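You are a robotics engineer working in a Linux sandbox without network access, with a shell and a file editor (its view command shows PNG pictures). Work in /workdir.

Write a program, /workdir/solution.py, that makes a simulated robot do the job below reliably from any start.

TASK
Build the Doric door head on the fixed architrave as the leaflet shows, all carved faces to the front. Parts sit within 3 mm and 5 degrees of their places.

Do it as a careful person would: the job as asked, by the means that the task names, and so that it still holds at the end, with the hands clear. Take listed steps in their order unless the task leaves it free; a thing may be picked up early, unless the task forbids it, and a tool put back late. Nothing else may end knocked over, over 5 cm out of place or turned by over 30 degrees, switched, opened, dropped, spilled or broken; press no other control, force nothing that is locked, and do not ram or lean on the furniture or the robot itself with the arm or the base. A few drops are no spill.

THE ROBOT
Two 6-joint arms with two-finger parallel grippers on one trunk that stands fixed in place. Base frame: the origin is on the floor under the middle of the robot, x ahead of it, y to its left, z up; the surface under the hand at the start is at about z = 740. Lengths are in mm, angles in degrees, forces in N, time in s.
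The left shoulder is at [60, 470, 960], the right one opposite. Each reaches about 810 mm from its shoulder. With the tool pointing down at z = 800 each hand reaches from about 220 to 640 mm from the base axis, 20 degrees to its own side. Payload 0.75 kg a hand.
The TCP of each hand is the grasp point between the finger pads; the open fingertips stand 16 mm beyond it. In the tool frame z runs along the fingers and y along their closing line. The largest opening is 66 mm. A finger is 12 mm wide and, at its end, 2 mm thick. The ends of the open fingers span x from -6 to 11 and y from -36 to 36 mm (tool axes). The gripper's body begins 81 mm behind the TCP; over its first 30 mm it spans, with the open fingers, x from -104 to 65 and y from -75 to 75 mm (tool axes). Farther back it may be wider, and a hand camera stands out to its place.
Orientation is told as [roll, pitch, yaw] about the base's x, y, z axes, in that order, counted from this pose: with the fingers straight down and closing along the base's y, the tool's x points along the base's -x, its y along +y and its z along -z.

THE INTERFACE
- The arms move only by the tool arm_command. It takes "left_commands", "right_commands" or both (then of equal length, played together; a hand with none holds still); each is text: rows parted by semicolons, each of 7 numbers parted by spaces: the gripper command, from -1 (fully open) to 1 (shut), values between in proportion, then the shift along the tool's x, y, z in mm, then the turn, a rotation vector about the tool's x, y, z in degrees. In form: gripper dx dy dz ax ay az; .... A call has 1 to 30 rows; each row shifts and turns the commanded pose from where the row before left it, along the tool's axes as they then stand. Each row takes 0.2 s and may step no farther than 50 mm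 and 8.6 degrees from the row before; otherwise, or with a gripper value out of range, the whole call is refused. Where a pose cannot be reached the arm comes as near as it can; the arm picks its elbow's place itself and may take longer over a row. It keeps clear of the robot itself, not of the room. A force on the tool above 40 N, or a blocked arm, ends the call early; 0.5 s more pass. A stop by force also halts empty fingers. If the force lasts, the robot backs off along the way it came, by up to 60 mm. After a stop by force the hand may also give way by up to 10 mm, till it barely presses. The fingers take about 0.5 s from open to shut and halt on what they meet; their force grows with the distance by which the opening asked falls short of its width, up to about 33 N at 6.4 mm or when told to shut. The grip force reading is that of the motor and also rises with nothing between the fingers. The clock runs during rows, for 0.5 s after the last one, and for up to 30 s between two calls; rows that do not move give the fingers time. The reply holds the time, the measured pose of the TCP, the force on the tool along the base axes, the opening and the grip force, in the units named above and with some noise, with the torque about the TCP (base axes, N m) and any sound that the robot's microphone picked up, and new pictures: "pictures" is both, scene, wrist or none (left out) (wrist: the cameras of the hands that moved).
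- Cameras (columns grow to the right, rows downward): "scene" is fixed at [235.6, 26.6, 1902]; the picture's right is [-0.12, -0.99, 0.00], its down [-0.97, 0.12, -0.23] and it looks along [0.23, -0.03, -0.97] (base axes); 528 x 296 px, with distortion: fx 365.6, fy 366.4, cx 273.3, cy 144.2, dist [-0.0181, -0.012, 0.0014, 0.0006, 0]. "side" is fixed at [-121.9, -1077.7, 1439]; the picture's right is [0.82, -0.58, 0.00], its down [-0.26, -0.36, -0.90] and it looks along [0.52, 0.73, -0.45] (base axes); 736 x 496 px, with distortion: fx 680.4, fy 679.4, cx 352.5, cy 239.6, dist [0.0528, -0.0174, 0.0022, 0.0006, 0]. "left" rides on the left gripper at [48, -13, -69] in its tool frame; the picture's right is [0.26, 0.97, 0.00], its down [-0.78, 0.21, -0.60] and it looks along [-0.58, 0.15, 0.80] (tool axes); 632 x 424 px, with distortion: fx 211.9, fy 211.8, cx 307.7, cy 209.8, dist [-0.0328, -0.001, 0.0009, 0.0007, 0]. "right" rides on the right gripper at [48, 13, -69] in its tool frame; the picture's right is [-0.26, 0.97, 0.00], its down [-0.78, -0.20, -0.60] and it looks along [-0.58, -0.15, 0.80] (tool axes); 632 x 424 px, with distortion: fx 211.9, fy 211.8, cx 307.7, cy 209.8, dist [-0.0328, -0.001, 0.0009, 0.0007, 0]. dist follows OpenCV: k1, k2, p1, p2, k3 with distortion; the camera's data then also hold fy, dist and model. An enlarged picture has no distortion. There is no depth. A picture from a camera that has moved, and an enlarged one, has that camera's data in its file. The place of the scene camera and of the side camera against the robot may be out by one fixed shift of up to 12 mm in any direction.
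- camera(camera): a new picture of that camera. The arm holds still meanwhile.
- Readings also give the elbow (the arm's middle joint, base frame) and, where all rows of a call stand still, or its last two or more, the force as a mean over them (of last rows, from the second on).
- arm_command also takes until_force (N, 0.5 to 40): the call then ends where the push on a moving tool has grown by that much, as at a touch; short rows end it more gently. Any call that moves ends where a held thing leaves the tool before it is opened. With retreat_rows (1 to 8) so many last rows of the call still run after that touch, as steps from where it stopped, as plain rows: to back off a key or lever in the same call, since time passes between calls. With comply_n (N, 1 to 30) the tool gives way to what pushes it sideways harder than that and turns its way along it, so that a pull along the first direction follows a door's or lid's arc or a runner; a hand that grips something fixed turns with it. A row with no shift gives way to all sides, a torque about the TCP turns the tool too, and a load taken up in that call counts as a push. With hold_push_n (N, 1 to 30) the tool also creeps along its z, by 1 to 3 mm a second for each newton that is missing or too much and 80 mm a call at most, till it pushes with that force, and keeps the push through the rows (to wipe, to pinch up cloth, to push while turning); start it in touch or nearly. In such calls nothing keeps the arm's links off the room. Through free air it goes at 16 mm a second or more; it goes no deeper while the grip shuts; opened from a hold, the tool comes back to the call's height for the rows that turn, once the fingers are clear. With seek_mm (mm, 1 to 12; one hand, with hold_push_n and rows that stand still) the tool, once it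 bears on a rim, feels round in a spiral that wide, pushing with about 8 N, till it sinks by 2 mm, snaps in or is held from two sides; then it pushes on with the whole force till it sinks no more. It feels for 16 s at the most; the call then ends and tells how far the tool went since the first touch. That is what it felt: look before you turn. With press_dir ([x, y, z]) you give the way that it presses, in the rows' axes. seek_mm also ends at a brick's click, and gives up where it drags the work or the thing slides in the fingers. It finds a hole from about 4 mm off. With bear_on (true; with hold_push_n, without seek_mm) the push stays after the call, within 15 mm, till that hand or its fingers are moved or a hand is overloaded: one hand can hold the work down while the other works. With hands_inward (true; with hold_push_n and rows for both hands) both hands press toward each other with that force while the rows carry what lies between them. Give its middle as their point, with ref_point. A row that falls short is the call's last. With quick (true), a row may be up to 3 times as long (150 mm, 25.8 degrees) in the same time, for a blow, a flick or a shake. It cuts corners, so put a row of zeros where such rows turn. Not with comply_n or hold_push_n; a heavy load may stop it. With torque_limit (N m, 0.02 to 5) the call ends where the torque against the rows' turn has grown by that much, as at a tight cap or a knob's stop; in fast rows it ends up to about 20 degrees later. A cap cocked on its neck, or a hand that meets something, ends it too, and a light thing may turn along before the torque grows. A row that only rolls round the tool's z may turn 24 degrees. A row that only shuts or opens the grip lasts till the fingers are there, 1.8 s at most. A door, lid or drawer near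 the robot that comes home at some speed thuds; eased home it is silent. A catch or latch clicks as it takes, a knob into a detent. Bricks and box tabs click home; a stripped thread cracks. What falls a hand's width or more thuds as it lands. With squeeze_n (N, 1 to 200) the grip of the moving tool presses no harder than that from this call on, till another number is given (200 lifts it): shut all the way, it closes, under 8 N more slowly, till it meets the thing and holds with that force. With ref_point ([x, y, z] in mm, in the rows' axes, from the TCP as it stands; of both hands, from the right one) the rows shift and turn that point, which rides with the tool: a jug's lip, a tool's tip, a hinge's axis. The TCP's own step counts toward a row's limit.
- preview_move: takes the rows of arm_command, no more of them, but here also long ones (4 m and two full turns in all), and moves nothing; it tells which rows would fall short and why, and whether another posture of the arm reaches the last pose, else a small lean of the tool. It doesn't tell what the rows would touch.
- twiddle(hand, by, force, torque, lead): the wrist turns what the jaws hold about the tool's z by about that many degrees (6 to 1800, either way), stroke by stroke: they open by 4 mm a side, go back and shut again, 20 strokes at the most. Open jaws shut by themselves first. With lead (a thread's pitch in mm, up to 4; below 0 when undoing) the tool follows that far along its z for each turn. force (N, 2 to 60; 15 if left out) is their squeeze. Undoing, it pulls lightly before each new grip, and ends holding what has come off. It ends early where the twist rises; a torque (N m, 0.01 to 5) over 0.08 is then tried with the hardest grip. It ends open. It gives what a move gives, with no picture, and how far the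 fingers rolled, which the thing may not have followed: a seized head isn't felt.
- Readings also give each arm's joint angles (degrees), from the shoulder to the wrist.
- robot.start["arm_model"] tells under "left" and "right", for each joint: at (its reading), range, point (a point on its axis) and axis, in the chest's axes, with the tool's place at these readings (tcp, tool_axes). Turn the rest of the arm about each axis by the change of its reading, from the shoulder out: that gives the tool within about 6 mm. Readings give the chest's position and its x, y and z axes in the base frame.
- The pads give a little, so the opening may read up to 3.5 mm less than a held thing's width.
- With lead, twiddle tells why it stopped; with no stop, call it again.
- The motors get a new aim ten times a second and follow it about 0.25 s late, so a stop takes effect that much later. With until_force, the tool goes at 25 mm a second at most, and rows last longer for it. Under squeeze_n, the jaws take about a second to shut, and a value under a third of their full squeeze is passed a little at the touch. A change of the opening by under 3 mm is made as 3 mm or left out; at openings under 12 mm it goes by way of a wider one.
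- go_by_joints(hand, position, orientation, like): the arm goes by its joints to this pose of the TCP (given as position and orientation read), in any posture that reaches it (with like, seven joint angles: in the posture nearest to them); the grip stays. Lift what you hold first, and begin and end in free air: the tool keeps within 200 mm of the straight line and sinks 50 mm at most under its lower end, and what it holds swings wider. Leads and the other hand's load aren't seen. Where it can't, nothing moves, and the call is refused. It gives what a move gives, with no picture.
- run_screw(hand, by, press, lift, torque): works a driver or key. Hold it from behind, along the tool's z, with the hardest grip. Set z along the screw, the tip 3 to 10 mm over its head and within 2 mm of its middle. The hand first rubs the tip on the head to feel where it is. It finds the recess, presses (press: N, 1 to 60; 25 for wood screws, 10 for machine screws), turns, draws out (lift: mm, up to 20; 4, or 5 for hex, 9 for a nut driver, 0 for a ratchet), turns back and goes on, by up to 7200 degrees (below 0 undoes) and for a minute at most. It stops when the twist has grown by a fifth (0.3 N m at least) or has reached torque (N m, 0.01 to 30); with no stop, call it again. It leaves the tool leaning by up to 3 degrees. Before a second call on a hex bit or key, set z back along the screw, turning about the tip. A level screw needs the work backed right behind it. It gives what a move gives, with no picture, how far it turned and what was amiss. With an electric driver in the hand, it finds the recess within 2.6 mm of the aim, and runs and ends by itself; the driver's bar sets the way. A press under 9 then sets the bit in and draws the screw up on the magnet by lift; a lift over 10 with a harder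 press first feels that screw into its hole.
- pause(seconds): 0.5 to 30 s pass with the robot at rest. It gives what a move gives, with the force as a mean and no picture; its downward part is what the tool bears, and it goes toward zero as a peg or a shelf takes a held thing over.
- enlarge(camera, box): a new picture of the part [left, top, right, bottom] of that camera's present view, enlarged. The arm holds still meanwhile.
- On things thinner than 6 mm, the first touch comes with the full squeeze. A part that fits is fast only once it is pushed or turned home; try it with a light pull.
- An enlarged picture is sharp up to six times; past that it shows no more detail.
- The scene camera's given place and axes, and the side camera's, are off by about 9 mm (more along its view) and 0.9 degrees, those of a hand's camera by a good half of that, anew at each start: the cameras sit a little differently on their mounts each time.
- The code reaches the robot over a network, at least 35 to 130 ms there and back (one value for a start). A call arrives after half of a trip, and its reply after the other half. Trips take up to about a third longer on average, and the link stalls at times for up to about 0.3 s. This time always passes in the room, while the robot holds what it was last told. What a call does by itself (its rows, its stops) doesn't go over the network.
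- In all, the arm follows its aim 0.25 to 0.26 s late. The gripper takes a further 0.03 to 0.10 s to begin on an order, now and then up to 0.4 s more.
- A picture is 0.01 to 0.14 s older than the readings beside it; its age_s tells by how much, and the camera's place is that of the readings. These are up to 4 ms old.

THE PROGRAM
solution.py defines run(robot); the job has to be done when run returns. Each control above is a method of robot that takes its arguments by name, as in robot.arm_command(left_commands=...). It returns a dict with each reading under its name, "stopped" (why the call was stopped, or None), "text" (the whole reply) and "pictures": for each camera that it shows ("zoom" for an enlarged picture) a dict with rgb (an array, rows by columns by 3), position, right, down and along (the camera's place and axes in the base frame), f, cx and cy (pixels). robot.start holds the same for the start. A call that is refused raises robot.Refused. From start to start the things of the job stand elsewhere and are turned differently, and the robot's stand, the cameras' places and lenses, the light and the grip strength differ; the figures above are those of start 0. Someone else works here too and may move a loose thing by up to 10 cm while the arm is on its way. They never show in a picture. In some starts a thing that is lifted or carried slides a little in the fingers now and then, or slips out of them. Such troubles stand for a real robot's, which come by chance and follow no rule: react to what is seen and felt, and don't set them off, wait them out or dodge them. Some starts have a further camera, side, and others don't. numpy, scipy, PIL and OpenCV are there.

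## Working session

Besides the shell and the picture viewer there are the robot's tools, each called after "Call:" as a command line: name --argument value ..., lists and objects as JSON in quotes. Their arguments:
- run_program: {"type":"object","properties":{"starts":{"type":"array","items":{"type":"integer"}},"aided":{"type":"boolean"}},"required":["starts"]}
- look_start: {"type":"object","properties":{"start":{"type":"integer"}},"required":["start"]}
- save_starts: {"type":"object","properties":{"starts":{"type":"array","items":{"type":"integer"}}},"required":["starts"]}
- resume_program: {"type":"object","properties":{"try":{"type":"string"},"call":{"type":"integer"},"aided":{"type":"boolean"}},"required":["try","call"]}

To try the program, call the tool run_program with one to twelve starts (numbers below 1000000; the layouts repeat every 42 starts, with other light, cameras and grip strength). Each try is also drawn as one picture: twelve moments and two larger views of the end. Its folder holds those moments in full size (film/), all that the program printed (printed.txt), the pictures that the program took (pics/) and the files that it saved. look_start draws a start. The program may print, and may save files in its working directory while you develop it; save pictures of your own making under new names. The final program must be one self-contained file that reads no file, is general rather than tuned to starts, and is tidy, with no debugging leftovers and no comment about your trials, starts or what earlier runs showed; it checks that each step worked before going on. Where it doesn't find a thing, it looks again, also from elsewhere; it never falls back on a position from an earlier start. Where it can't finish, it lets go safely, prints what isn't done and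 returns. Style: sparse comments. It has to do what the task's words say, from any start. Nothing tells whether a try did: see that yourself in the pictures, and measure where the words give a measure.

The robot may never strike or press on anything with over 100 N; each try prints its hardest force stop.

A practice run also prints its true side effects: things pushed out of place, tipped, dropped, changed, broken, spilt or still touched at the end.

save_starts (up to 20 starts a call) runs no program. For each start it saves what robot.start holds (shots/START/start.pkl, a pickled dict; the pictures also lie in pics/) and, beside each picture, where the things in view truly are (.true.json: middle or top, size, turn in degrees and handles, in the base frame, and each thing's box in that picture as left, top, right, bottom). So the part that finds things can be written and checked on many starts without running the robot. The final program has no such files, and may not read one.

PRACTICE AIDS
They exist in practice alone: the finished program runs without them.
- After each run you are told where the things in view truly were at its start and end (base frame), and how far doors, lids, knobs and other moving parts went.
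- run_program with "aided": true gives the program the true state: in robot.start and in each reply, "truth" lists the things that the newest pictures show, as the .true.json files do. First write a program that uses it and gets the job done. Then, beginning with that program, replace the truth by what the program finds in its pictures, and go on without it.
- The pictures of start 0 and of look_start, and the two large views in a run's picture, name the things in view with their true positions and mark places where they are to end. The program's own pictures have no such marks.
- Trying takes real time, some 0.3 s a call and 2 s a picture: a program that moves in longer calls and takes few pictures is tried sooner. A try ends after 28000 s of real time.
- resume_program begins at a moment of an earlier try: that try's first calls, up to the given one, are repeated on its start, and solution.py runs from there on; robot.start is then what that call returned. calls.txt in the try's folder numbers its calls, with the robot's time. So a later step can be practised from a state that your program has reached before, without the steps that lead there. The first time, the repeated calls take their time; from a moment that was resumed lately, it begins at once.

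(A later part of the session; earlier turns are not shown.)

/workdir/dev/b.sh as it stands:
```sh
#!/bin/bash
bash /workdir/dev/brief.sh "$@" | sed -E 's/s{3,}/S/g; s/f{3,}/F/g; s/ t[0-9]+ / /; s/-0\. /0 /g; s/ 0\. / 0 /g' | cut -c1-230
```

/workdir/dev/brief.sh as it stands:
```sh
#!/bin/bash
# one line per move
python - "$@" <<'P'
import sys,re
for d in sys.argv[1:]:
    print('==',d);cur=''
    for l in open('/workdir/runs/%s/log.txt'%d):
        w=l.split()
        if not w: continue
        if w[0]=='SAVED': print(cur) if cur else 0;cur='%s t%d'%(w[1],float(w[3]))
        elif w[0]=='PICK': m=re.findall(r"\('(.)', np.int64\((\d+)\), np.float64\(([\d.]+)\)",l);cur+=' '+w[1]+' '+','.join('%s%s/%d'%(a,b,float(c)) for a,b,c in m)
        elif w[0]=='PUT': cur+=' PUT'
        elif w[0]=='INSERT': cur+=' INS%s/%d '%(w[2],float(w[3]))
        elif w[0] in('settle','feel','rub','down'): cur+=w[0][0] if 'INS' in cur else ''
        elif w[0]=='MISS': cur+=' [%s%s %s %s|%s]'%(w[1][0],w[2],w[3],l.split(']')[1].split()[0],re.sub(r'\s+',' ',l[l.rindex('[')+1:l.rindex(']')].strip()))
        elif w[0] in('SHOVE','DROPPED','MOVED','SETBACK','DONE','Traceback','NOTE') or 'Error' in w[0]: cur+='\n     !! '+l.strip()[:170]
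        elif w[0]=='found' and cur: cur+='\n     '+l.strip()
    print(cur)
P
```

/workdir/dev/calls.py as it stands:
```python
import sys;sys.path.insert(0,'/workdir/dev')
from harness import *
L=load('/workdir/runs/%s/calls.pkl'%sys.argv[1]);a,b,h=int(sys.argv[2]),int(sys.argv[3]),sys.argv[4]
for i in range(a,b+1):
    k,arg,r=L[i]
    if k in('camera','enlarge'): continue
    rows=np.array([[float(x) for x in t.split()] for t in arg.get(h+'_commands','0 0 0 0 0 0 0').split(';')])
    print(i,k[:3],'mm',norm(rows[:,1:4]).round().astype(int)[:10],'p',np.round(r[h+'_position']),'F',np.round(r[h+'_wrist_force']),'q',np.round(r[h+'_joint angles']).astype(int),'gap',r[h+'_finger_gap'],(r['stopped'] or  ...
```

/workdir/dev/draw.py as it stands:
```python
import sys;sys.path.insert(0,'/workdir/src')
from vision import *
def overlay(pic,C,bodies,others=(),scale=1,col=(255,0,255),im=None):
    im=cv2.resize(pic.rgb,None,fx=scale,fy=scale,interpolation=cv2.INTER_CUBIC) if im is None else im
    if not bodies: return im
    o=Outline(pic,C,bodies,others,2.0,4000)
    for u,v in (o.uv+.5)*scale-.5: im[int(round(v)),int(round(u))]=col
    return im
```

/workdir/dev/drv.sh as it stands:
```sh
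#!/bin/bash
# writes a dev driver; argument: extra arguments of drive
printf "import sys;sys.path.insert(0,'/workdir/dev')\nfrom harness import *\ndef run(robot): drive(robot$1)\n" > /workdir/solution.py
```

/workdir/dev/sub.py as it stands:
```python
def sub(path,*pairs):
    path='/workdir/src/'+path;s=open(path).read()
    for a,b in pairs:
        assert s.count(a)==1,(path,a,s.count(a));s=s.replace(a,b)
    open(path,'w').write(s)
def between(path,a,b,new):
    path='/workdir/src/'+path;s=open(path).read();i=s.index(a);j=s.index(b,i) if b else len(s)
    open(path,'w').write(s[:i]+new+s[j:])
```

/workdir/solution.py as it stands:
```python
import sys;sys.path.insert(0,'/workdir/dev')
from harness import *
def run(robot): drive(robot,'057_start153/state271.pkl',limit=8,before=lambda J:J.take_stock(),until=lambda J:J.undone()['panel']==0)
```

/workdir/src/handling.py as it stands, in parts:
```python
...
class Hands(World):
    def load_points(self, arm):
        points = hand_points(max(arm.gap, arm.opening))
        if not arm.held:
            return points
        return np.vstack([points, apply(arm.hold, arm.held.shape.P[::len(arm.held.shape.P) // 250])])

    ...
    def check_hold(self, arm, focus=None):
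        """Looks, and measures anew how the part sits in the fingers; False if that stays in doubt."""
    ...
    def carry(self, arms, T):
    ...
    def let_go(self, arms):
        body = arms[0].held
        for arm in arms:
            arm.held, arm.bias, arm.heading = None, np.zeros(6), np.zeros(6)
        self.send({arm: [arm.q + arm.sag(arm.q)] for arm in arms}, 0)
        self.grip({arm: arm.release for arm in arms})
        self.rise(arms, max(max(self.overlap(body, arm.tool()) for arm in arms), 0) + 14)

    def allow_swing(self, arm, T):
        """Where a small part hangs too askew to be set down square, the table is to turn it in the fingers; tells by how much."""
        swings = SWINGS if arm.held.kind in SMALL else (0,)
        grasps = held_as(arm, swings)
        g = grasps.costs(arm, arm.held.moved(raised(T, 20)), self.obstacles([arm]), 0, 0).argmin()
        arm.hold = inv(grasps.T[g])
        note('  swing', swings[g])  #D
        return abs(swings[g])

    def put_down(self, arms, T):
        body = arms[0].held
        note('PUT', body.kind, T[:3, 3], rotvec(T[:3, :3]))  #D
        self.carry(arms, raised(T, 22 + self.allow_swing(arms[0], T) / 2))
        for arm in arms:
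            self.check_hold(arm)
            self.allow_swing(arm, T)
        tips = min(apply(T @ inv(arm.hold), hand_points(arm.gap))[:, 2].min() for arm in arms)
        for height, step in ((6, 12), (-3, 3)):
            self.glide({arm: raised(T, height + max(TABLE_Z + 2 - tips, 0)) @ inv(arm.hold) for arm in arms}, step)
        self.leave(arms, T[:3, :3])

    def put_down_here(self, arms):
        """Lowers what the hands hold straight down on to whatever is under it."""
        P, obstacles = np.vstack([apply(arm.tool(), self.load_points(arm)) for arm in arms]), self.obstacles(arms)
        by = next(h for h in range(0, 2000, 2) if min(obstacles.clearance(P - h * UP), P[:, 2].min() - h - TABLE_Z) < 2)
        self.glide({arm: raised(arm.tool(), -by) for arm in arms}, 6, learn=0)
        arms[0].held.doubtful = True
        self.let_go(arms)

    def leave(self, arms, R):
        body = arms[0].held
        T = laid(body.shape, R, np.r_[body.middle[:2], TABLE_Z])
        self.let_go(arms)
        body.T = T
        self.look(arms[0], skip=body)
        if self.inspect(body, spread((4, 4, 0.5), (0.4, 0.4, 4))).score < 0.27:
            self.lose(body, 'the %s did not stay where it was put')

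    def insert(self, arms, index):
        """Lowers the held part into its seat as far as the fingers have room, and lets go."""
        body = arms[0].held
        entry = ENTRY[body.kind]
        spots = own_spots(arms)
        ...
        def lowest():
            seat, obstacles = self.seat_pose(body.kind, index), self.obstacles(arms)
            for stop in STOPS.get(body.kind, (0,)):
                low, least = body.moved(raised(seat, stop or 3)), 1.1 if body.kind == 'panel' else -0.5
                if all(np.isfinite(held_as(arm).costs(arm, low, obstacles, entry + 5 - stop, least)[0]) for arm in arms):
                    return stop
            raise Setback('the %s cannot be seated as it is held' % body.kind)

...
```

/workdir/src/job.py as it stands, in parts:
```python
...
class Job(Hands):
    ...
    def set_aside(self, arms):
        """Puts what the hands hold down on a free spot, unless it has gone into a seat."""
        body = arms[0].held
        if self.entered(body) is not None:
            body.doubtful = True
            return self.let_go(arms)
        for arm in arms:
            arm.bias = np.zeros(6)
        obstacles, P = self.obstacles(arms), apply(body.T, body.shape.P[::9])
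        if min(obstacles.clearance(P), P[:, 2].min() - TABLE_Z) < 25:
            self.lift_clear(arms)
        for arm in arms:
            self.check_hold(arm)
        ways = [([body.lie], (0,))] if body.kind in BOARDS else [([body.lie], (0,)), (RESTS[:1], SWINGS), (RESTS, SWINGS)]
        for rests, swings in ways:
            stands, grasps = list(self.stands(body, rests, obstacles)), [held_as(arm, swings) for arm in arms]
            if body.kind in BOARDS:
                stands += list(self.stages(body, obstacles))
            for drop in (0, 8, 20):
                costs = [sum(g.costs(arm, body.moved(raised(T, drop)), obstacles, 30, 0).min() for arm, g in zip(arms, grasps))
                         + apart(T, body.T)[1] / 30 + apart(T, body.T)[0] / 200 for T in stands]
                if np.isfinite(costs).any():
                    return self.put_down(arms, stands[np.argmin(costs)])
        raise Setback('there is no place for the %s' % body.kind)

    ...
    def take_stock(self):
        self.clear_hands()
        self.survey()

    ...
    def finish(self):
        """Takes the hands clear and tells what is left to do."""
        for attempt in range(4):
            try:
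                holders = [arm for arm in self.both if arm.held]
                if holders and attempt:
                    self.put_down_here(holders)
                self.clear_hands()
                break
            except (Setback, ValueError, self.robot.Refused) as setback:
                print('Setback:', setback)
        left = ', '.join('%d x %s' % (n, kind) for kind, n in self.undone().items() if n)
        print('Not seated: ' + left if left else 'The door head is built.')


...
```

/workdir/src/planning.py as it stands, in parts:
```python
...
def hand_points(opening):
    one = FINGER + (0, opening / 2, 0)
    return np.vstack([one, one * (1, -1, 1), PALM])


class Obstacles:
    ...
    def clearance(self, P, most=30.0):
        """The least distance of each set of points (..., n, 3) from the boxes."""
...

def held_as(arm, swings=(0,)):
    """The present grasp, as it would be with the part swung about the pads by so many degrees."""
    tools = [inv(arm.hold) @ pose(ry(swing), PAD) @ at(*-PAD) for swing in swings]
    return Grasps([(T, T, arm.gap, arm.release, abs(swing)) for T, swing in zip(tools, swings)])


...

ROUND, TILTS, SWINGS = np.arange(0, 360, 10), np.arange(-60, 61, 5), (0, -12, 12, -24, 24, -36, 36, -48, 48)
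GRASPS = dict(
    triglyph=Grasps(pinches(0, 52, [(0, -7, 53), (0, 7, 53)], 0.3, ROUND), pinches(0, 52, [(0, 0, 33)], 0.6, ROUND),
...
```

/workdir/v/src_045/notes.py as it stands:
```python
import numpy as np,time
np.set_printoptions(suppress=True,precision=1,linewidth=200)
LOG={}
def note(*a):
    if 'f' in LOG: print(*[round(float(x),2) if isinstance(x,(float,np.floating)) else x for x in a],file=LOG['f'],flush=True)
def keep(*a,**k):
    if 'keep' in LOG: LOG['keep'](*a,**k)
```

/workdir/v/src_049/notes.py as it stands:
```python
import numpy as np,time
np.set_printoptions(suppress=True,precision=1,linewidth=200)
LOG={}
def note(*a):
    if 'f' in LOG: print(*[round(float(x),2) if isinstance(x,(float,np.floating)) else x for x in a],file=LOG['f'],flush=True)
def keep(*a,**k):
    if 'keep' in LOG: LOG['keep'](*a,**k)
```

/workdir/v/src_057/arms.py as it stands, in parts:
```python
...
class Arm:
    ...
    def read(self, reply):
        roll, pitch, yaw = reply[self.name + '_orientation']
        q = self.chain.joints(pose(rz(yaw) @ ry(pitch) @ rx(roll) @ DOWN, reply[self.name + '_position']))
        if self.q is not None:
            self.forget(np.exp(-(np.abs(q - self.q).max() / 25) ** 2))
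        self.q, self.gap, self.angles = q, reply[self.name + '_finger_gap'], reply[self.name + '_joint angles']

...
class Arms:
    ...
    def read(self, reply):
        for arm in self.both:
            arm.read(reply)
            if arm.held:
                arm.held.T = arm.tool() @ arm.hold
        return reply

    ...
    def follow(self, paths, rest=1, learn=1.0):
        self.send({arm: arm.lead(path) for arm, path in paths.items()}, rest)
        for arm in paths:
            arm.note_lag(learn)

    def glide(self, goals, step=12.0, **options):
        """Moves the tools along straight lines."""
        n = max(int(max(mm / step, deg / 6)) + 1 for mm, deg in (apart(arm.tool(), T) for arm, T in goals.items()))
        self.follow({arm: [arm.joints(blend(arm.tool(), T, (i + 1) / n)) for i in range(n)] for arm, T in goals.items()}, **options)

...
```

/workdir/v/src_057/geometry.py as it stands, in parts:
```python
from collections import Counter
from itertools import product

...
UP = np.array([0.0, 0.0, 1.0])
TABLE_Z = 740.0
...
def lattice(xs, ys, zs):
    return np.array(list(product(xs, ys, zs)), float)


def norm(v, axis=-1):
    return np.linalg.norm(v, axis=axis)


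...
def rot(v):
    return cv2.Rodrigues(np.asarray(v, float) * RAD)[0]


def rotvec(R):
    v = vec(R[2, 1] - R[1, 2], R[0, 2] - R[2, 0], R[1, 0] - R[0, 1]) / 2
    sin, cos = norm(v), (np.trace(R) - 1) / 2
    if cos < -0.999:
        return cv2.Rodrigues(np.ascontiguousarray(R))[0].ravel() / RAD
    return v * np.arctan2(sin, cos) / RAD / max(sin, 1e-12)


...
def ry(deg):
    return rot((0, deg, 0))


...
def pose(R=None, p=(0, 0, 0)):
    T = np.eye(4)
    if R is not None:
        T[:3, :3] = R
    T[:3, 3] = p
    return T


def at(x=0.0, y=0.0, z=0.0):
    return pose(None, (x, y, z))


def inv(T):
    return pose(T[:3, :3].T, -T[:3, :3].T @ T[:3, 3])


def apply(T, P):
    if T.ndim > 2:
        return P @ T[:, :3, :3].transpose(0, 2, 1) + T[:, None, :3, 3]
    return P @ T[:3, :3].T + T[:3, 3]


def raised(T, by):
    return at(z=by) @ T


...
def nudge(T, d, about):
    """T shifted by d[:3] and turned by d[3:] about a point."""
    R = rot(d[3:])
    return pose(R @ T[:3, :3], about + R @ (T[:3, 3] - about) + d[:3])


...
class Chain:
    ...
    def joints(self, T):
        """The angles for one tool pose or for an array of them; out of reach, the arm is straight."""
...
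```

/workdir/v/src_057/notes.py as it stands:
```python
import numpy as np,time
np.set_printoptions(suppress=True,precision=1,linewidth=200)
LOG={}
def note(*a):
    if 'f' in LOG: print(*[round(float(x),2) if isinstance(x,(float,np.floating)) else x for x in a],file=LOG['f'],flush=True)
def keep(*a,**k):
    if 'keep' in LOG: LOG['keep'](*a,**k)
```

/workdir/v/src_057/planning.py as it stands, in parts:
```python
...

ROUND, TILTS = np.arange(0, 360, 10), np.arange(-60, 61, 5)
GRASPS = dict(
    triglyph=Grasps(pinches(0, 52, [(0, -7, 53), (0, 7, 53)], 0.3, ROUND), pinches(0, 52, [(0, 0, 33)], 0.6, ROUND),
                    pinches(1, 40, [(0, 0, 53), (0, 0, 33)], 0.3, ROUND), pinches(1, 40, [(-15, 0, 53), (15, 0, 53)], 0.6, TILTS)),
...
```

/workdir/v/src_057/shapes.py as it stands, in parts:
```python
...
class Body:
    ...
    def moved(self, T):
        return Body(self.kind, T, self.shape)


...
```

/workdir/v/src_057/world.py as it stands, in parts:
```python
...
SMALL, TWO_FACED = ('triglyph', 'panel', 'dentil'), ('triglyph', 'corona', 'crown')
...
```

```bash
cd /workdir && cat > /tmp/e.py <<'EOF'
import sys; sys.path.insert(0,'dev')
from sub import *
sub('planning.py',
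('''def held_as(arm, swings=(0,)):
    """The present grasp, as it would be with the part swung about the pads by so many degrees."""
    tools = [inv(arm.hold) @ pose(ry(swing), PAD) @ at(*-PAD) for swing in swings]
''','''def swung(deg):
    return pose(ry(deg), PAD) @ at(*-PAD)


def held_as(arm, swings=(0,)):
    """The present grasp, as it would be with the part swung about the pads by so many degrees."""
    tools = [inv(arm.hold) @ swung(swing) for swing in swings]
'''))
between('handling.py','    def allow_swing(','    def put_down_here(','''    def put_down(self, arms, T):
        """Sets a part down; one that hangs too askew for that comes down on an edge and is tipped upright over it."""
        body, first = arms[0].held, arms[0]

        def least_swing():
            swings = SWINGS if body.kind in SMALL else (0,)
            grasps, obstacles = held_as(first, swings), self.obstacles(arms)
            costs = [grasps.costs(first, body.moved(raised(T, drop)), obstacles, 0, 0) + 2 * drop for drop in DROPS]
            return swings[np.min(costs, 0).argmin()]

        def tipped(deg):
            turn, P = deg * (T @ inv(first.hold))[:3, 1], apply(T, body.shape.corners)
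            return nudge(T, np.r_[0, 0, 0, turn], P[(P @ rot(turn)[2]).argmin()])

        def tool(arm, height, deg=0):
            goal = tipped(swing - deg) @ inv(arm.hold) @ swung(deg)
            return raised(goal, height + max(TABLE_Z + 2 - apply(goal, hand_points(arm.gap))[:, 2].min(), 0))

        note('PUT', body.kind, T[:3, 3], rotvec(T[:3, :3]))  #D
        self.carry(arms, raised(tipped(least_swing()), 22))
        for arm in arms:
            self.check_hold(arm)
        swing = least_swing()
        for height, step in ((6, 12), (-3, 3)):
            self.glide({arm: tool(arm, height) for arm in arms}, step)
        if swing:
            note('  swing', swing)  #D
            path = [first.joints(tool(first, -5, deg)) for deg in np.linspace(0, swing, 10)]
            first.hold = swung(-swing) @ first.hold
            self.follow({first: path}, learn=0)
        self.leave(arms, T[:3, :3])

''')
sub('job.py',('for drop in (0, 8, 20):','for drop in DROPS:'))
sub('planning.py',('''ROUND, TILTS, SWINGS = np.arange(0, 360, 10), np.arange(-60, 61, 5), (0, -12, 12, -24, 24, -36, 36, -48, 48)
''','''ROUND, TILTS = np.arange(0, 360, 10), np.arange(-60, 61, 5)
SWINGS, DROPS = (0, -12, 12, -24, 24, -36, 36, -48, 48), (0, 8, 20)
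'''))
EOF
python /tmp/e.py && grep -n "def nudge" -A6 src/geometry.py && cat dev/sub.py && sed -n '/def put_down(/,/def leave/p' src/handling.py | tail -20
```

```text
90:def nudge(T, d, about):
91-    """T shifted by d[:3] and turned by d[3:] about a point."""
92-    R = rot(d[3:])
93-    return pose(R @ T[:3, :3], about + R @ (T[:3, 3] - about) + d[:3])
94-
95-
96-def offset(T, T0, about):
def sub(path,*pairs):
    path='/workdir/src/'+path;s=open(path).read()
    for a,b in pairs:
        assert s.count(a)==1,(path,a,s.count(a));s=s.replace(a,b)
    open(path,'w').write(s)
def between(path,a,b,new):
    path='/workdir/src/'+path;s=open(path).read();i=s.index(a);j=s.index(b,i) if b else len(s)
    open(path,'w').write(s[:i]+new+s[j:])
            self.check_hold(arm)
        swing = least_swing()
        for height, step in ((6, 12), (-3, 3)):
            self.glide({arm: tool(arm, height) for arm in arms}, step)
        if swing:
            note('  swing', swing)  #D
            path = [first.joints(tool(first, -5, deg)) for deg in np.linspace(0, swing, 10)]
            first.hold = swung(-swing) @ first.hold
            self.follow({first: path}, learn=0)
        self.leave(arms, T[:3, :3])

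    def put_down_here(self, arms):
        """Lowers what the hands hold straight down on to whatever is under it."""
        P, obstacles = np.vstack([apply(arm.tool(), self.load_points(arm)) for arm in arms]), self.obstacles(arms)
        by = next(h for h in range(0, 2000, 2) if min(obstacles.clearance(P - h * UP), P[:, 2].min() - h - TABLE_Z) < 2)
        self.glide({arm: raised(arm.tool(), -by) for arm in arms}, 6, learn=0)
        arms[0].held.doubtful = True
        self.let_go(arms)

    def leave(self, arms, R):
```

```bash
cd /workdir && python - <<'EOF'
import re
s=open('dev/harness.py').read()
s+='''
def stock(J):
    try: J.take_stock()
    except Setback as e: note('SETBACK',e); J.take_stock()
'''
open('dev/harness.py','w').write(s)
EOF
bash dev/drv.sh ",'057_start153/state271.pkl',limit=8,before=stock,until=lambda J:J.undone()['panel']==0"
```

```text
(no output)
```

Call:
resume_program --try "057_start153" --call 271

```text
start 153: the program ran to its end; ended at 546 s after 84 calls; force stops 0; side effects: none; picture: runs/059_start153/film.png
truly, at the start (base frame, mm): grooved triglyph middle [326.0, -206.0, 779.0], turned -56.0 degrees; grooved triglyph middle [357.0, -357.0, 779.0], turned -108.0 degrees; grooved triglyph middle [500.0, -311.0, 779.0], turned -128.0 degrees; grooved triglyph middle [510.0, -449.0, 779.0], turned -57.0 degrees; rosette panel middle [610.0, -327.0, 773.0], turned -91.0 degrees; rosette panel middle [621.0, -448.0, 773.0], turned -92.0 degrees; rosette panel middle [705.0, -401.0, 773.0], turned -103.0 degrees; slotted dentil band middle [718.0, 225.0, 762.0], turned -3.0 degrees; dovetailed dentil middle [366.0, 171.0, 751.0], turned -89.0 degrees; dovetailed dentil middle [385.0, 111.0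, 751.0], turned -106.0 degrees; dovetailed dentil middle [383.0, 33.0, 751.0], turned -96.0 degrees; dovetailed dentil middle [402.0, -45.0, 751.0], turned -76.0 degrees; dovetailed dentil middle [490.0, -57.0, 751.0], turned -108.0 degrees; dovetailed dentil middle [507.0, -155.0, 751.0], turned -51.0 degrees; dovetailed dentil middle [404.0, -174.0, 751.0], turned -74.0 degrees; dovetailed dentil middle [451.0, -117.0, 751.0], turned -71.0 degrees
truly, at the end (base frame, mm): grooved triglyph middle [570.0, 151.0, 837.0], turned -90.0 degrees; grooved triglyph middle [570.0, 37.0, 837.0], turned -90.0 degrees; grooved triglyph middle [570.0, -77.0, 837.0], turned -90.0 degrees; grooved triglyph middle [570.0, -191.0, 837.0], turned -90.0 degrees; rosette panel middle [571.0, -135.0, 831.0], turned -90.0 degrees; rosette panel middle [570.0, 94.0, 831.0], turned -90.0 degrees; rosette panel middle [571.0, -20.0, 831.0], turned -90.0 degrees; slotted dentil band middle [718.0, 225.0, 762.0], turned -3.0 degrees; dovetailed dentil middle [366.0, 171.0, 751.0], turned -89.0 degrees; dovetailed dentil middle [385.0, 111.0, 751.0], turned -106.0 degrees; dovetailed dentil middle [383.0, 33.0, 751.0], turned -96.0 degrees; dovetailed dentil middle [402.0, -45.0, 751.0], turned -76.0 degrees; dovetailed dentil middle [490.0, -57.0, 751.0], turned -108.0 degrees; dovetailed dentil middle [465.0, -169.0, 751.0], turned -29.0 degrees; dovetailed dentil middle [404.0, -174.0, 751.0], turned -74.0 degrees; dovetailed dentil middle [451.0, -117.0, 751.0], turned -71.0 degrees
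```

```bash
cd /workdir && head -20 runs/059_start153/log.txt | cut -c1-200; bash dev/b.sh 059_start153; python dev/calls.py 059_start153 1 12 right | cut -c1-220
```

```text
  look r blur 0.55 score 0.4 15 [-0.  0. -0. -0.  0.  0.] []
   # 1
  refit panel 0.42 275 [-0.  0. -0.  0.  0.  0.]
PUT panel [449.4 100.  740. ] [  0.   0. -90.]
  look r blur 1.09 score 0.46 361 [ 0.2 -0.3 -0.4 -0.   0.  -0.1] []
   # 3
  refit panel 0.47 274 [-0.  -0.   0.1 -0.3  0.1 -0.1]
  swing 36
  look r blur 0.91 score 0.45 470 [ 0.1  0.  -0.   0.   0.  -0.1] []
   # 10
  refit panel 0.55 216 [ -1.6 -14.7   0.6  -0.1   0.1  -3.6]
  stays triglyph 3 0.53 185.0
  stays triglyph 1 0.52 193.0
  stays triglyph 2 0.5 208.0
  stays triglyph 0 0.59 174.0
  stays panel 2 0.59 73.0
  still corona 0.41 0.12 0.08
  still band 0.56 0.04 0.05
  still crown 0.71 0.04 0.19
  still panel 0.65 0.7 0.02
== 059_start153
 PUT
297 panel l198/33 INS0/20 SFd [p0 0.41 0.4|0.3 1.5 1.4 1. -0.5 0.6]
326 panel r566/33 INS1/44 Sffd [p1 0.5 0.63|0.3 -0.2 1. -0.6 -0.2 0.4]
355 t546
     !! DONE stopped
355 t546
2 arm mm [ 7  3  4  4  4  6  8 12 22 23] p [465. 117. 840.] F [-10.  -9.   2.] q [ 44  66   0  45  77  44 -97] gap 27.3 
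4 arm mm [8 8 0] p [462. 119. 826.] F [-8. -9.  4.] q [ 45  67   0  45  78  44 -99] gap 27.3 
5 arm mm [4 3 3 3 0] p [464. 121. 818.] F [-9. -9.  5.] q [  45   69    0   44   80   44 -100] gap 27.3 
6 arm mm [10 21  5  5  5  5  5  5  5  5] p [463.  75. 817.] F [ 8.  7. -1.] q [  41   61    0   61   90   46 -116] gap 27.3 
7 arm mm [5] p [463.  74. 817.] F [-0.  0.  0.] q [  41   61    0   61   89   46 -116] gap 27.3 
8 arm mm [0 0 0] p [462.  74. 816.] F [-4. -3.  1.] q [  41   61    0   61   89   46 -115] gap 45.4 
9 arm mm [14  8  8  0  0] p [462.  73. 836.] F [ 6.  6. -6.] q [  41   59    0   62   86   46 -112] gap 45.4 
11 arm mm [0 0 0] p [462.  73. 836.] F [ 7.  7. -6.] q [  41   59    0   62   86   46 -112] gap 53.2 
12 arm mm [ 5  8  8  9  8  8 13  0  0] p [460.  73. 892.] F [ 1.  1. -4.] q [  41   52    0   62   80   47 -104] gap 53.2 
```

```bash
cd /workdir && bash dev/drv.sh ",'057_start153/state271.pkl',limit=8,before=lambda J:(J.put_down_here([J.both[1]]),stock(J)),until=lambda J:J.undone()['panel']==1"
```

```text
(no output)
```

Call:
resume_program --try "057_start153" --call 271

```text
start 153: the program ran to its end; ended at 676 s after 101 calls; force stops 0; side effects: none; picture: runs/060_start153/film.png
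truly, at the start (base frame, mm): grooved triglyph middle [326.0, -206.0, 779.0], turned -56.0 degrees; grooved triglyph middle [357.0, -357.0, 779.0], turned -108.0 degrees; grooved triglyph middle [500.0, -311.0, 779.0], turned -128.0 degrees; grooved triglyph middle [510.0, -449.0, 779.0], turned -57.0 degrees; rosette panel middle [610.0, -327.0, 773.0], turned -91.0 degrees; rosette panel middle [621.0, -448.0, 773.0], turned -92.0 degrees; rosette panel middle [705.0, -401.0, 773.0], turned -103.0 degrees; slotted dentil band middle [718.0, 225.0, 762.0], turned -3.0 degrees; dovetailed dentil middle [366.0, 171.0, 751.0], turned -89.0 degrees; dovetailed dentil middle [385.0, 111.0, 751.0], turned -106.0 degrees; dovetailed dentil middle [383.0, 33.0, 751.0], turned -96.0 degrees; dovetailed dentil middle [402.0, -45.0, 751.0], turned -76.0 degrees; dovetailed dentil middle [490.0, -57.0, 751.0], turned -108.0 degrees; dovetailed dentil middle [507.0, -155.0, 751.0], turned -51.0 degrees; dovetailed dentil middle [404.0, -174.0, 751.0], turned -74.0 degrees; dovetailed dentil middle [451.0, -117.0, 751.0], turned -71.0 degrees
truly, at the end (base frame, mm): grooved triglyph middle [570.0, 151.0, 837.0], turned -90.0 degrees; grooved triglyph middle [570.0, 37.0, 837.0], turned -91.0 degrees; grooved triglyph middle [570.0, -77.0, 837.0], turned -90.0 degrees; grooved triglyph middle [570.0, -191.0, 837.0], turned -90.0 degrees; rosette panel middle [571.0, -135.0, 831.0], turned -90.0 degrees; rosette panel middle [640.0, 181.0, 761.0], turned -6.0 degrees; rosette panel middle [570.0, -21.0, 831.0], turned -90.0 degrees; slotted dentil band middle [718.0, 232.0, 762.0], turned -4.0 degrees; dovetailed dentil middle [366.0, 171.0, 751.0], turned -89.0 degrees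; dovetailed dentil middle [385.0, 111.0, 751.0], turned -106.0 degrees; dovetailed dentil middle [383.0, 33.0, 751.0], turned -96.0 degrees; dovetailed dentil middle [402.0, -45.0, 751.0], turned -76.0 degrees; dovetailed dentil middle [490.0, -57.0, 751.0], turned -108.0 degrees; dovetailed dentil middle [465.0, -169.0, 751.0], turned -29.0 degrees; dovetailed dentil middle [404.0, -174.0, 751.0], turned -74.0 degrees; dovetailed dentil middle [451.0, -117.0, 751.0], turned -71.0 degrees
Setback: a panel is missing
```

```bash
cd /workdir && head -30 runs/060_start153/log.txt | cut -c1-200; bash dev/b.sh 060_start153; python dev/calls.py 060_start153 1 8 right | cut -c1-220
```

```text
  stays triglyph 3 0.53 185.0
  stays triglyph 1 0.53 189.0
  stays triglyph 2 0.5 161.0
  stays triglyph 0 0.55 174.0
  stays panel 2 0.59 71.0
  still corona 0.41 0.14 0.09
  still band 0.56 6.34 1.79
  still crown 0.71 0.04 0.19
  still panel 0.58 0.04 0.03
  still dentil 0.35 0.25 0.04
  still dentil 0.35 0.11 0.58
  still dentil 0.35 0.38 0.63
  still dentil 0.33 0.45 0.07
  still dentil 0.31 0.25 0.14
  still dentil 0.33 0.17 0.08
  still dentil 0.31 0.02 0.21
  still dentil 0.3 0.21 0.19
  found band 0.56 [707.9 249.2 762.5] [ 0.1 -0.  -4.8]
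SAVED 291 t 458.4 real 13.73 cpu 4.31
  look r blur 1.06 score 0.47 1291 [ 0.1  0.4 -0.4  0.1  0.  -0.1] []
   # 22
  refit panel 0.01 200 [ 0.1  0.1  0.  -0.   0.   7.1]
  refit panel 0.37 93 [ -7.  -54.1  51.5  91.1  -5.2 110.5]
  locate panel [452.  88.] 0.18 0.37 [601.8 111.9 882. ] [-3.3  9.   2.7]
  look r blur 1.1 score 0.44 1065 [ 0.1  0.2 -0.2  0.1  0.  -0.1] []
   # 24
  refit panel 0.05 157 [ 0.6 -7.7  0.   0.  -0.  -8.8]
  refit panel 0.29 68 [ -0.7 -10.   -0.7  -1.2  21.6  21.2]
  locate panel [626.   2.] 0.33 0.29 [723.4 430.1 800.4] [-5.7 -8.2  0.7]
  refit panel 0.38 23 [  8.5  14.1  -8.9  23.6 -52.3  45.5]
== 060_start153
291 t458
297 t484
300 t495
     !! SETBACK 329 a panel is missing
     found panel 0.32 [631.4 199.4 756.5] [  6.7 124.1 124.1]
345 t621
347 panel r566/33 INS1/36 SFd [p1 0.46 0.49|0.6 -1.4 1.3 -0.7 -0.7 0.5]
372 t675
     !! DONE stopped
372 t675
1 arm mm [ 8  6  6  6  6  6 25  6  6  6] p [588. -58. 944.] F [1. 0. 1.] q [  22   56    0   54   89   64 -105] gap 27.3 
2 arm mm [8] p [588. -58. 943.] F [-4. -1. -1.] q [  22   56    0   54   89   64 -105] gap 27.3 
3 arm mm [0 0 0] p [588. -58. 942.] F [-5. -2. -0.] q [  22   56    0   54   89   64 -105] gap 45.4 
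4 arm mm [18  9  9  9  9  0  0] p [587. -59. 980.] F [ 2.  1. -3.] q [ 22  52   0  53  86  64 -99] gap 45.4 
5 arm mm [0 0 0] p [588. -59. 981.] F [ 4.  1. -4.] q [ 22  52   0  53  86  64 -99] gap 53.5 
6 arm mm [5 8 8 8 8 8 8 0 0] p [ 589.  -59. 1037.] F [ 2.  2. -4.] q [ 22  49   0  48  81  64 -90] gap 53.5 
7 arm mm [13 16 22 29 37 41 41 41 41 41] p [  61. -243.  937.] F [ 1.  6. -0.] q [ 90 -20   0 135   0  65   0] gap 53.5 
```

```bash
cd /workdir && cat > /tmp/e.py <<'EOF'
import sys; sys.path.insert(0,'dev')
from sub import *
between('handling.py','    def put_down_here(','    def leave(','''    def put_down_anyhow(self, arms):
        """Lowers what the hands hold as it hangs, at the spot near by where it gets lowest."""
        P, obstacles = np.vstack([apply(arm.tool(), self.load_points(arm)) for arm in arms]), self.obstacles(arms)

        def depth(shift):
            return next(h for h in count(0, 3) if obstacles.clearance(P + shift - h * UP) < 8 or P[:, 2].min() - h < TABLE_Z + 2)

        shift = max(lattice(range(-240, 1, 40), range(-120, 121, 60), [0]), key=lambda s: depth(s) - norm(s) / 20)
        for step in (shift, -depth(shift) * UP):
            self.glide({arm: at(*step) @ arm.tool() for arm in arms}, 6, learn=0)
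        self.let_go(arms)

''')
sub('job.py',('self.put_down_here(holders)','self.put_down_anyhow(holders)'))
sub('geometry.py',('from itertools import product','from itertools import count, product'))
EOF
python /tmp/e.py && grep -n "\bcount\b" src/*.py | cut -c1-170
```

```text
src/geometry.py:2:from itertools import count, product
src/handling.py:240:            return next(h for h in count(0, 3) if obstacles.clearance(P + shift - h * UP) < 8 or P[:, 2].min() - h < TABLE_Z + 2)
src/job.py:347:        for other, count in COUNTS.items():
src/job.py:349:            if len(self.parts(other)) < count and (needed or not self.searches):
src/overhead.py:146:    def find(self, kind, count, tumbled=False):
src/overhead.py:147:        """Up to `count` parts of a kind among what is not yet claimed."""
src/overhead.py:151:        while len(found) < count:
src/vision.py:152:        count, hits = np.zeros(len(bodies)), np.zeros(len(bodies))
src/vision.py:155:            count += np.bincount(o.who, minlength=len(bodies))
src/vision.py:157:        self.score, self.support = hits.sum() / max(count.sum(), 1), hits.sum() - 0.2 * count.sum()
src/vision.py:158:        self.T, self.count = {b: c.T for b, c in zip(bodies, self.bodies)}, dict(zip(bodies, count))
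src/vision.py:159:        self.scores = dict(zip(bodies, hits / np.maximum(count, 1)))
src/world.py:117:            note('  stays', b.kind, b.seat, fit.score, fit.count[b])  #D
src/world.py:118:            b.doubtful = fit.count[b] > 25 and fit.score < 0.33
src/world.py:186:        note('  refit', body.kind, fit.score, int(sum(fit.count.values())), offset(fit.bodies[0].T, body.T, body.middle))  #D
src/world.py:219:        note('  look', arm.name[0], 'blur', blur, 'score', fit.score, int(sum(fit.count.values())), offset(fit.C, C, C[:3, 3]),  #D
src/world.py:220:             [b.kind[0] + '%.0f' % (100 * fit.scores[b]) for b in marks if fit.count[b] > 30 and fit.scores[b] < 0.25])  #D
src/world.py:224:                if b.seat is not None and fit.count[b] > 100:
src/world.py:233:    def likeliest(self, body, guesses, cov, count=10):
src/world.py:246:        rough = [body.moved(T) for T in sorted(guesses, key=support)[-2 * count:]]
```

```bash
cd /workdir && cat > /tmp/e.py <<'EOF'
import sys; sys.path.insert(0,'dev')
from sub import *
sub('geometry.py',('from itertools import count, product','from itertools import product'))
sub('handling.py',('for h in count(0, 3) if obstacles.clearance(P + shift - h * UP) < 8 or P[:, 2].min() - h < TABLE_Z + 2)','for h in range(0, 999, 3) if obstacles.clearance(P + shift - h * UP) < 8 or P[:, 2].min() - h < TABLE_Z + 2)'))
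EOF
python /tmp/e.py; bash dev/drv.sh ",'057_start153/state271.pkl',limit=8,before=lambda J:(J.put_down_anyhow([J.both[1]]),stock(J)),until=lambda J:J.undone()['panel']==0"
```

```text
(no output)
```

Call:
resume_program --try "057_start153" --call 271

```text
start 153: the program ran to its end; ended at 617 s after 111 calls; force stops 0; side effects: none; picture: runs/061_start153/film.png
truly, at the start (base frame, mm): grooved triglyph middle [326.0, -206.0, 779.0], turned -56.0 degrees; grooved triglyph middle [357.0, -357.0, 779.0], turned -108.0 degrees; grooved triglyph middle [500.0, -311.0, 779.0], turned -128.0 degrees; grooved triglyph middle [510.0, -449.0, 779.0], turned -57.0 degrees; rosette panel middle [610.0, -327.0, 773.0], turned -91.0 degrees; rosette panel middle [621.0, -448.0, 773.0], turned -92.0 degrees; rosette panel middle [705.0, -401.0, 773.0], turned -103.0 degrees; slotted dentil band middle [718.0, 225.0, 762.0], turned -3.0 degrees; dovetailed dentil middle [366.0, 171.0, 751.0], turned -89.0 degrees; dovetailed dentil middle [385.0, 111.0, 751.0], turned -106.0 degrees; dovetailed dentil middle [383.0, 33.0, 751.0], turned -96.0 degrees; dovetailed dentil middle [402.0, -45.0, 751.0], turned -76.0 degrees; dovetailed dentil middle [490.0, -57.0, 751.0], turned -108.0 degrees; dovetailed dentil middle [507.0, -155.0, 751.0], turned -51.0 degrees; dovetailed dentil middle [404.0, -174.0, 751.0], turned -74.0 degrees; dovetailed dentil middle [451.0, -117.0, 751.0], turned -71.0 degrees
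truly, at the end (base frame, mm): grooved triglyph middle [570.0, 151.0, 837.0], turned -90.0 degrees; grooved triglyph middle [570.0, 37.0, 837.0], turned -90.0 degrees; grooved triglyph middle [570.0, -77.0, 837.0], turned -90.0 degrees; grooved triglyph middle [570.0, -191.0, 837.0], turned -90.0 degrees; rosette panel middle [571.0, -135.0, 831.0], turned -90.0 degrees; rosette panel middle [570.0, 94.0, 831.0], turned -90.0 degrees; rosette panel middle [570.0, -21.0, 831.0], turned -90.0 degrees; slotted dentil band middle [718.0, 225.0, 762.0], turned -3.0 degrees; dovetailed dentil middle [366.0, 171.0, 751.0], turned -89.0 degrees; dovetailed dentil middle [385.0, 111.0, 751.0], turned -106.0 degrees; dovetailed dentil middle [386.0, 30.0, 751.0], turned -96.0 degrees; dovetailed dentil middle [402.0, -45.0, 751.0], turned -76.0 degrees; dovetailed dentil middle [490.0, -57.0, 751.0], turned -108.0 degrees; dovetailed dentil middle [465.0, -169.0, 751.0], turned -29.0 degrees; dovetailed dentil middle [404.0, -174.0, 751.0], turned -74.0 degrees; dovetailed dentil middle [451.0, -117.0, 751.0], turned -71.0 degrees
Setback: the hand does not get to the dentil
```

```bash
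cd /workdir && bash dev/b.sh 061_start153; python dev/calls.py 061_start153 1 8 right | cut -c1-220
```

```text
== 061_start153
294 t472
296 t482
298 panel r566/33 INS1/44 Sffd [p1 0.54 0.61|0.2 -0.7 1.1 -0.6 0.2 0.3]
326 dentil l499/23
     !! SETBACK 332 the hand does not get to the dentil
     found panel 0.58 [411.5  56.4 772.5] [  0   0  -92.6]
     found dentil 0.3 [373.7  49.6 751.5] [134.4 119.8   0 ]
348 t568
350 t578
352 panel l198/33 INS0/10 Sffd [p0 0.46 0.44|0. 2.3 1.6 0.9 -0.4 0.6]
382 t617
     !! DONE stopped
382 t617
1 arm mm [9 6 6 6 6 6 6 6 6 6] p [ 445.   47. 1108.] F [ 9.  7. -1.] q [ 40  30   0  70  85  47 -91] gap 27.3 
2 arm mm [6 6 6 6 0] p [ 427.   61. 1109.] F [10.  8. -2.] q [ 43  29   0  71  86  44 -91] gap 27.3 
3 arm mm [26  6  6  7  6  6  6  6  6  6] p [428.  58. 935.] F [0. 1. 2.] q [  42   42    0   83  111   49 -126] gap 27.3 
4 arm mm [6 6 6 3 6 6 6 6 6 6] p [430.  57. 818.] F [-5. -4.  5.] q [  42   58    0   79  119   54 -139] gap 27.3 
5 arm mm [5] p [430.  56. 818.] F [-2. -0. -0.] q [  42   58    0   79  119   54 -139] gap 27.3 
6 arm mm [0 0 0] p [431.  56. 818.] F [-0. -0. -1.] q [  42   58    0   79  119   53 -139] gap 45.4 
7 arm mm [15  8  8  8  8  0  0] p [433.  56. 858.] F [ 8.  6. -7.] q [  42   52    0   81  116   51 -135] gap 45.4 
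8 arm mm [0 0 0] p [432.  56. 857.] F [ 7.  6. -6.] q [  42   52    0   81  116   51 -135] gap 53.2 
```

```bash
cd /workdir && bash dev/drv.sh ",limit=10"
```

```text
(no output)
```

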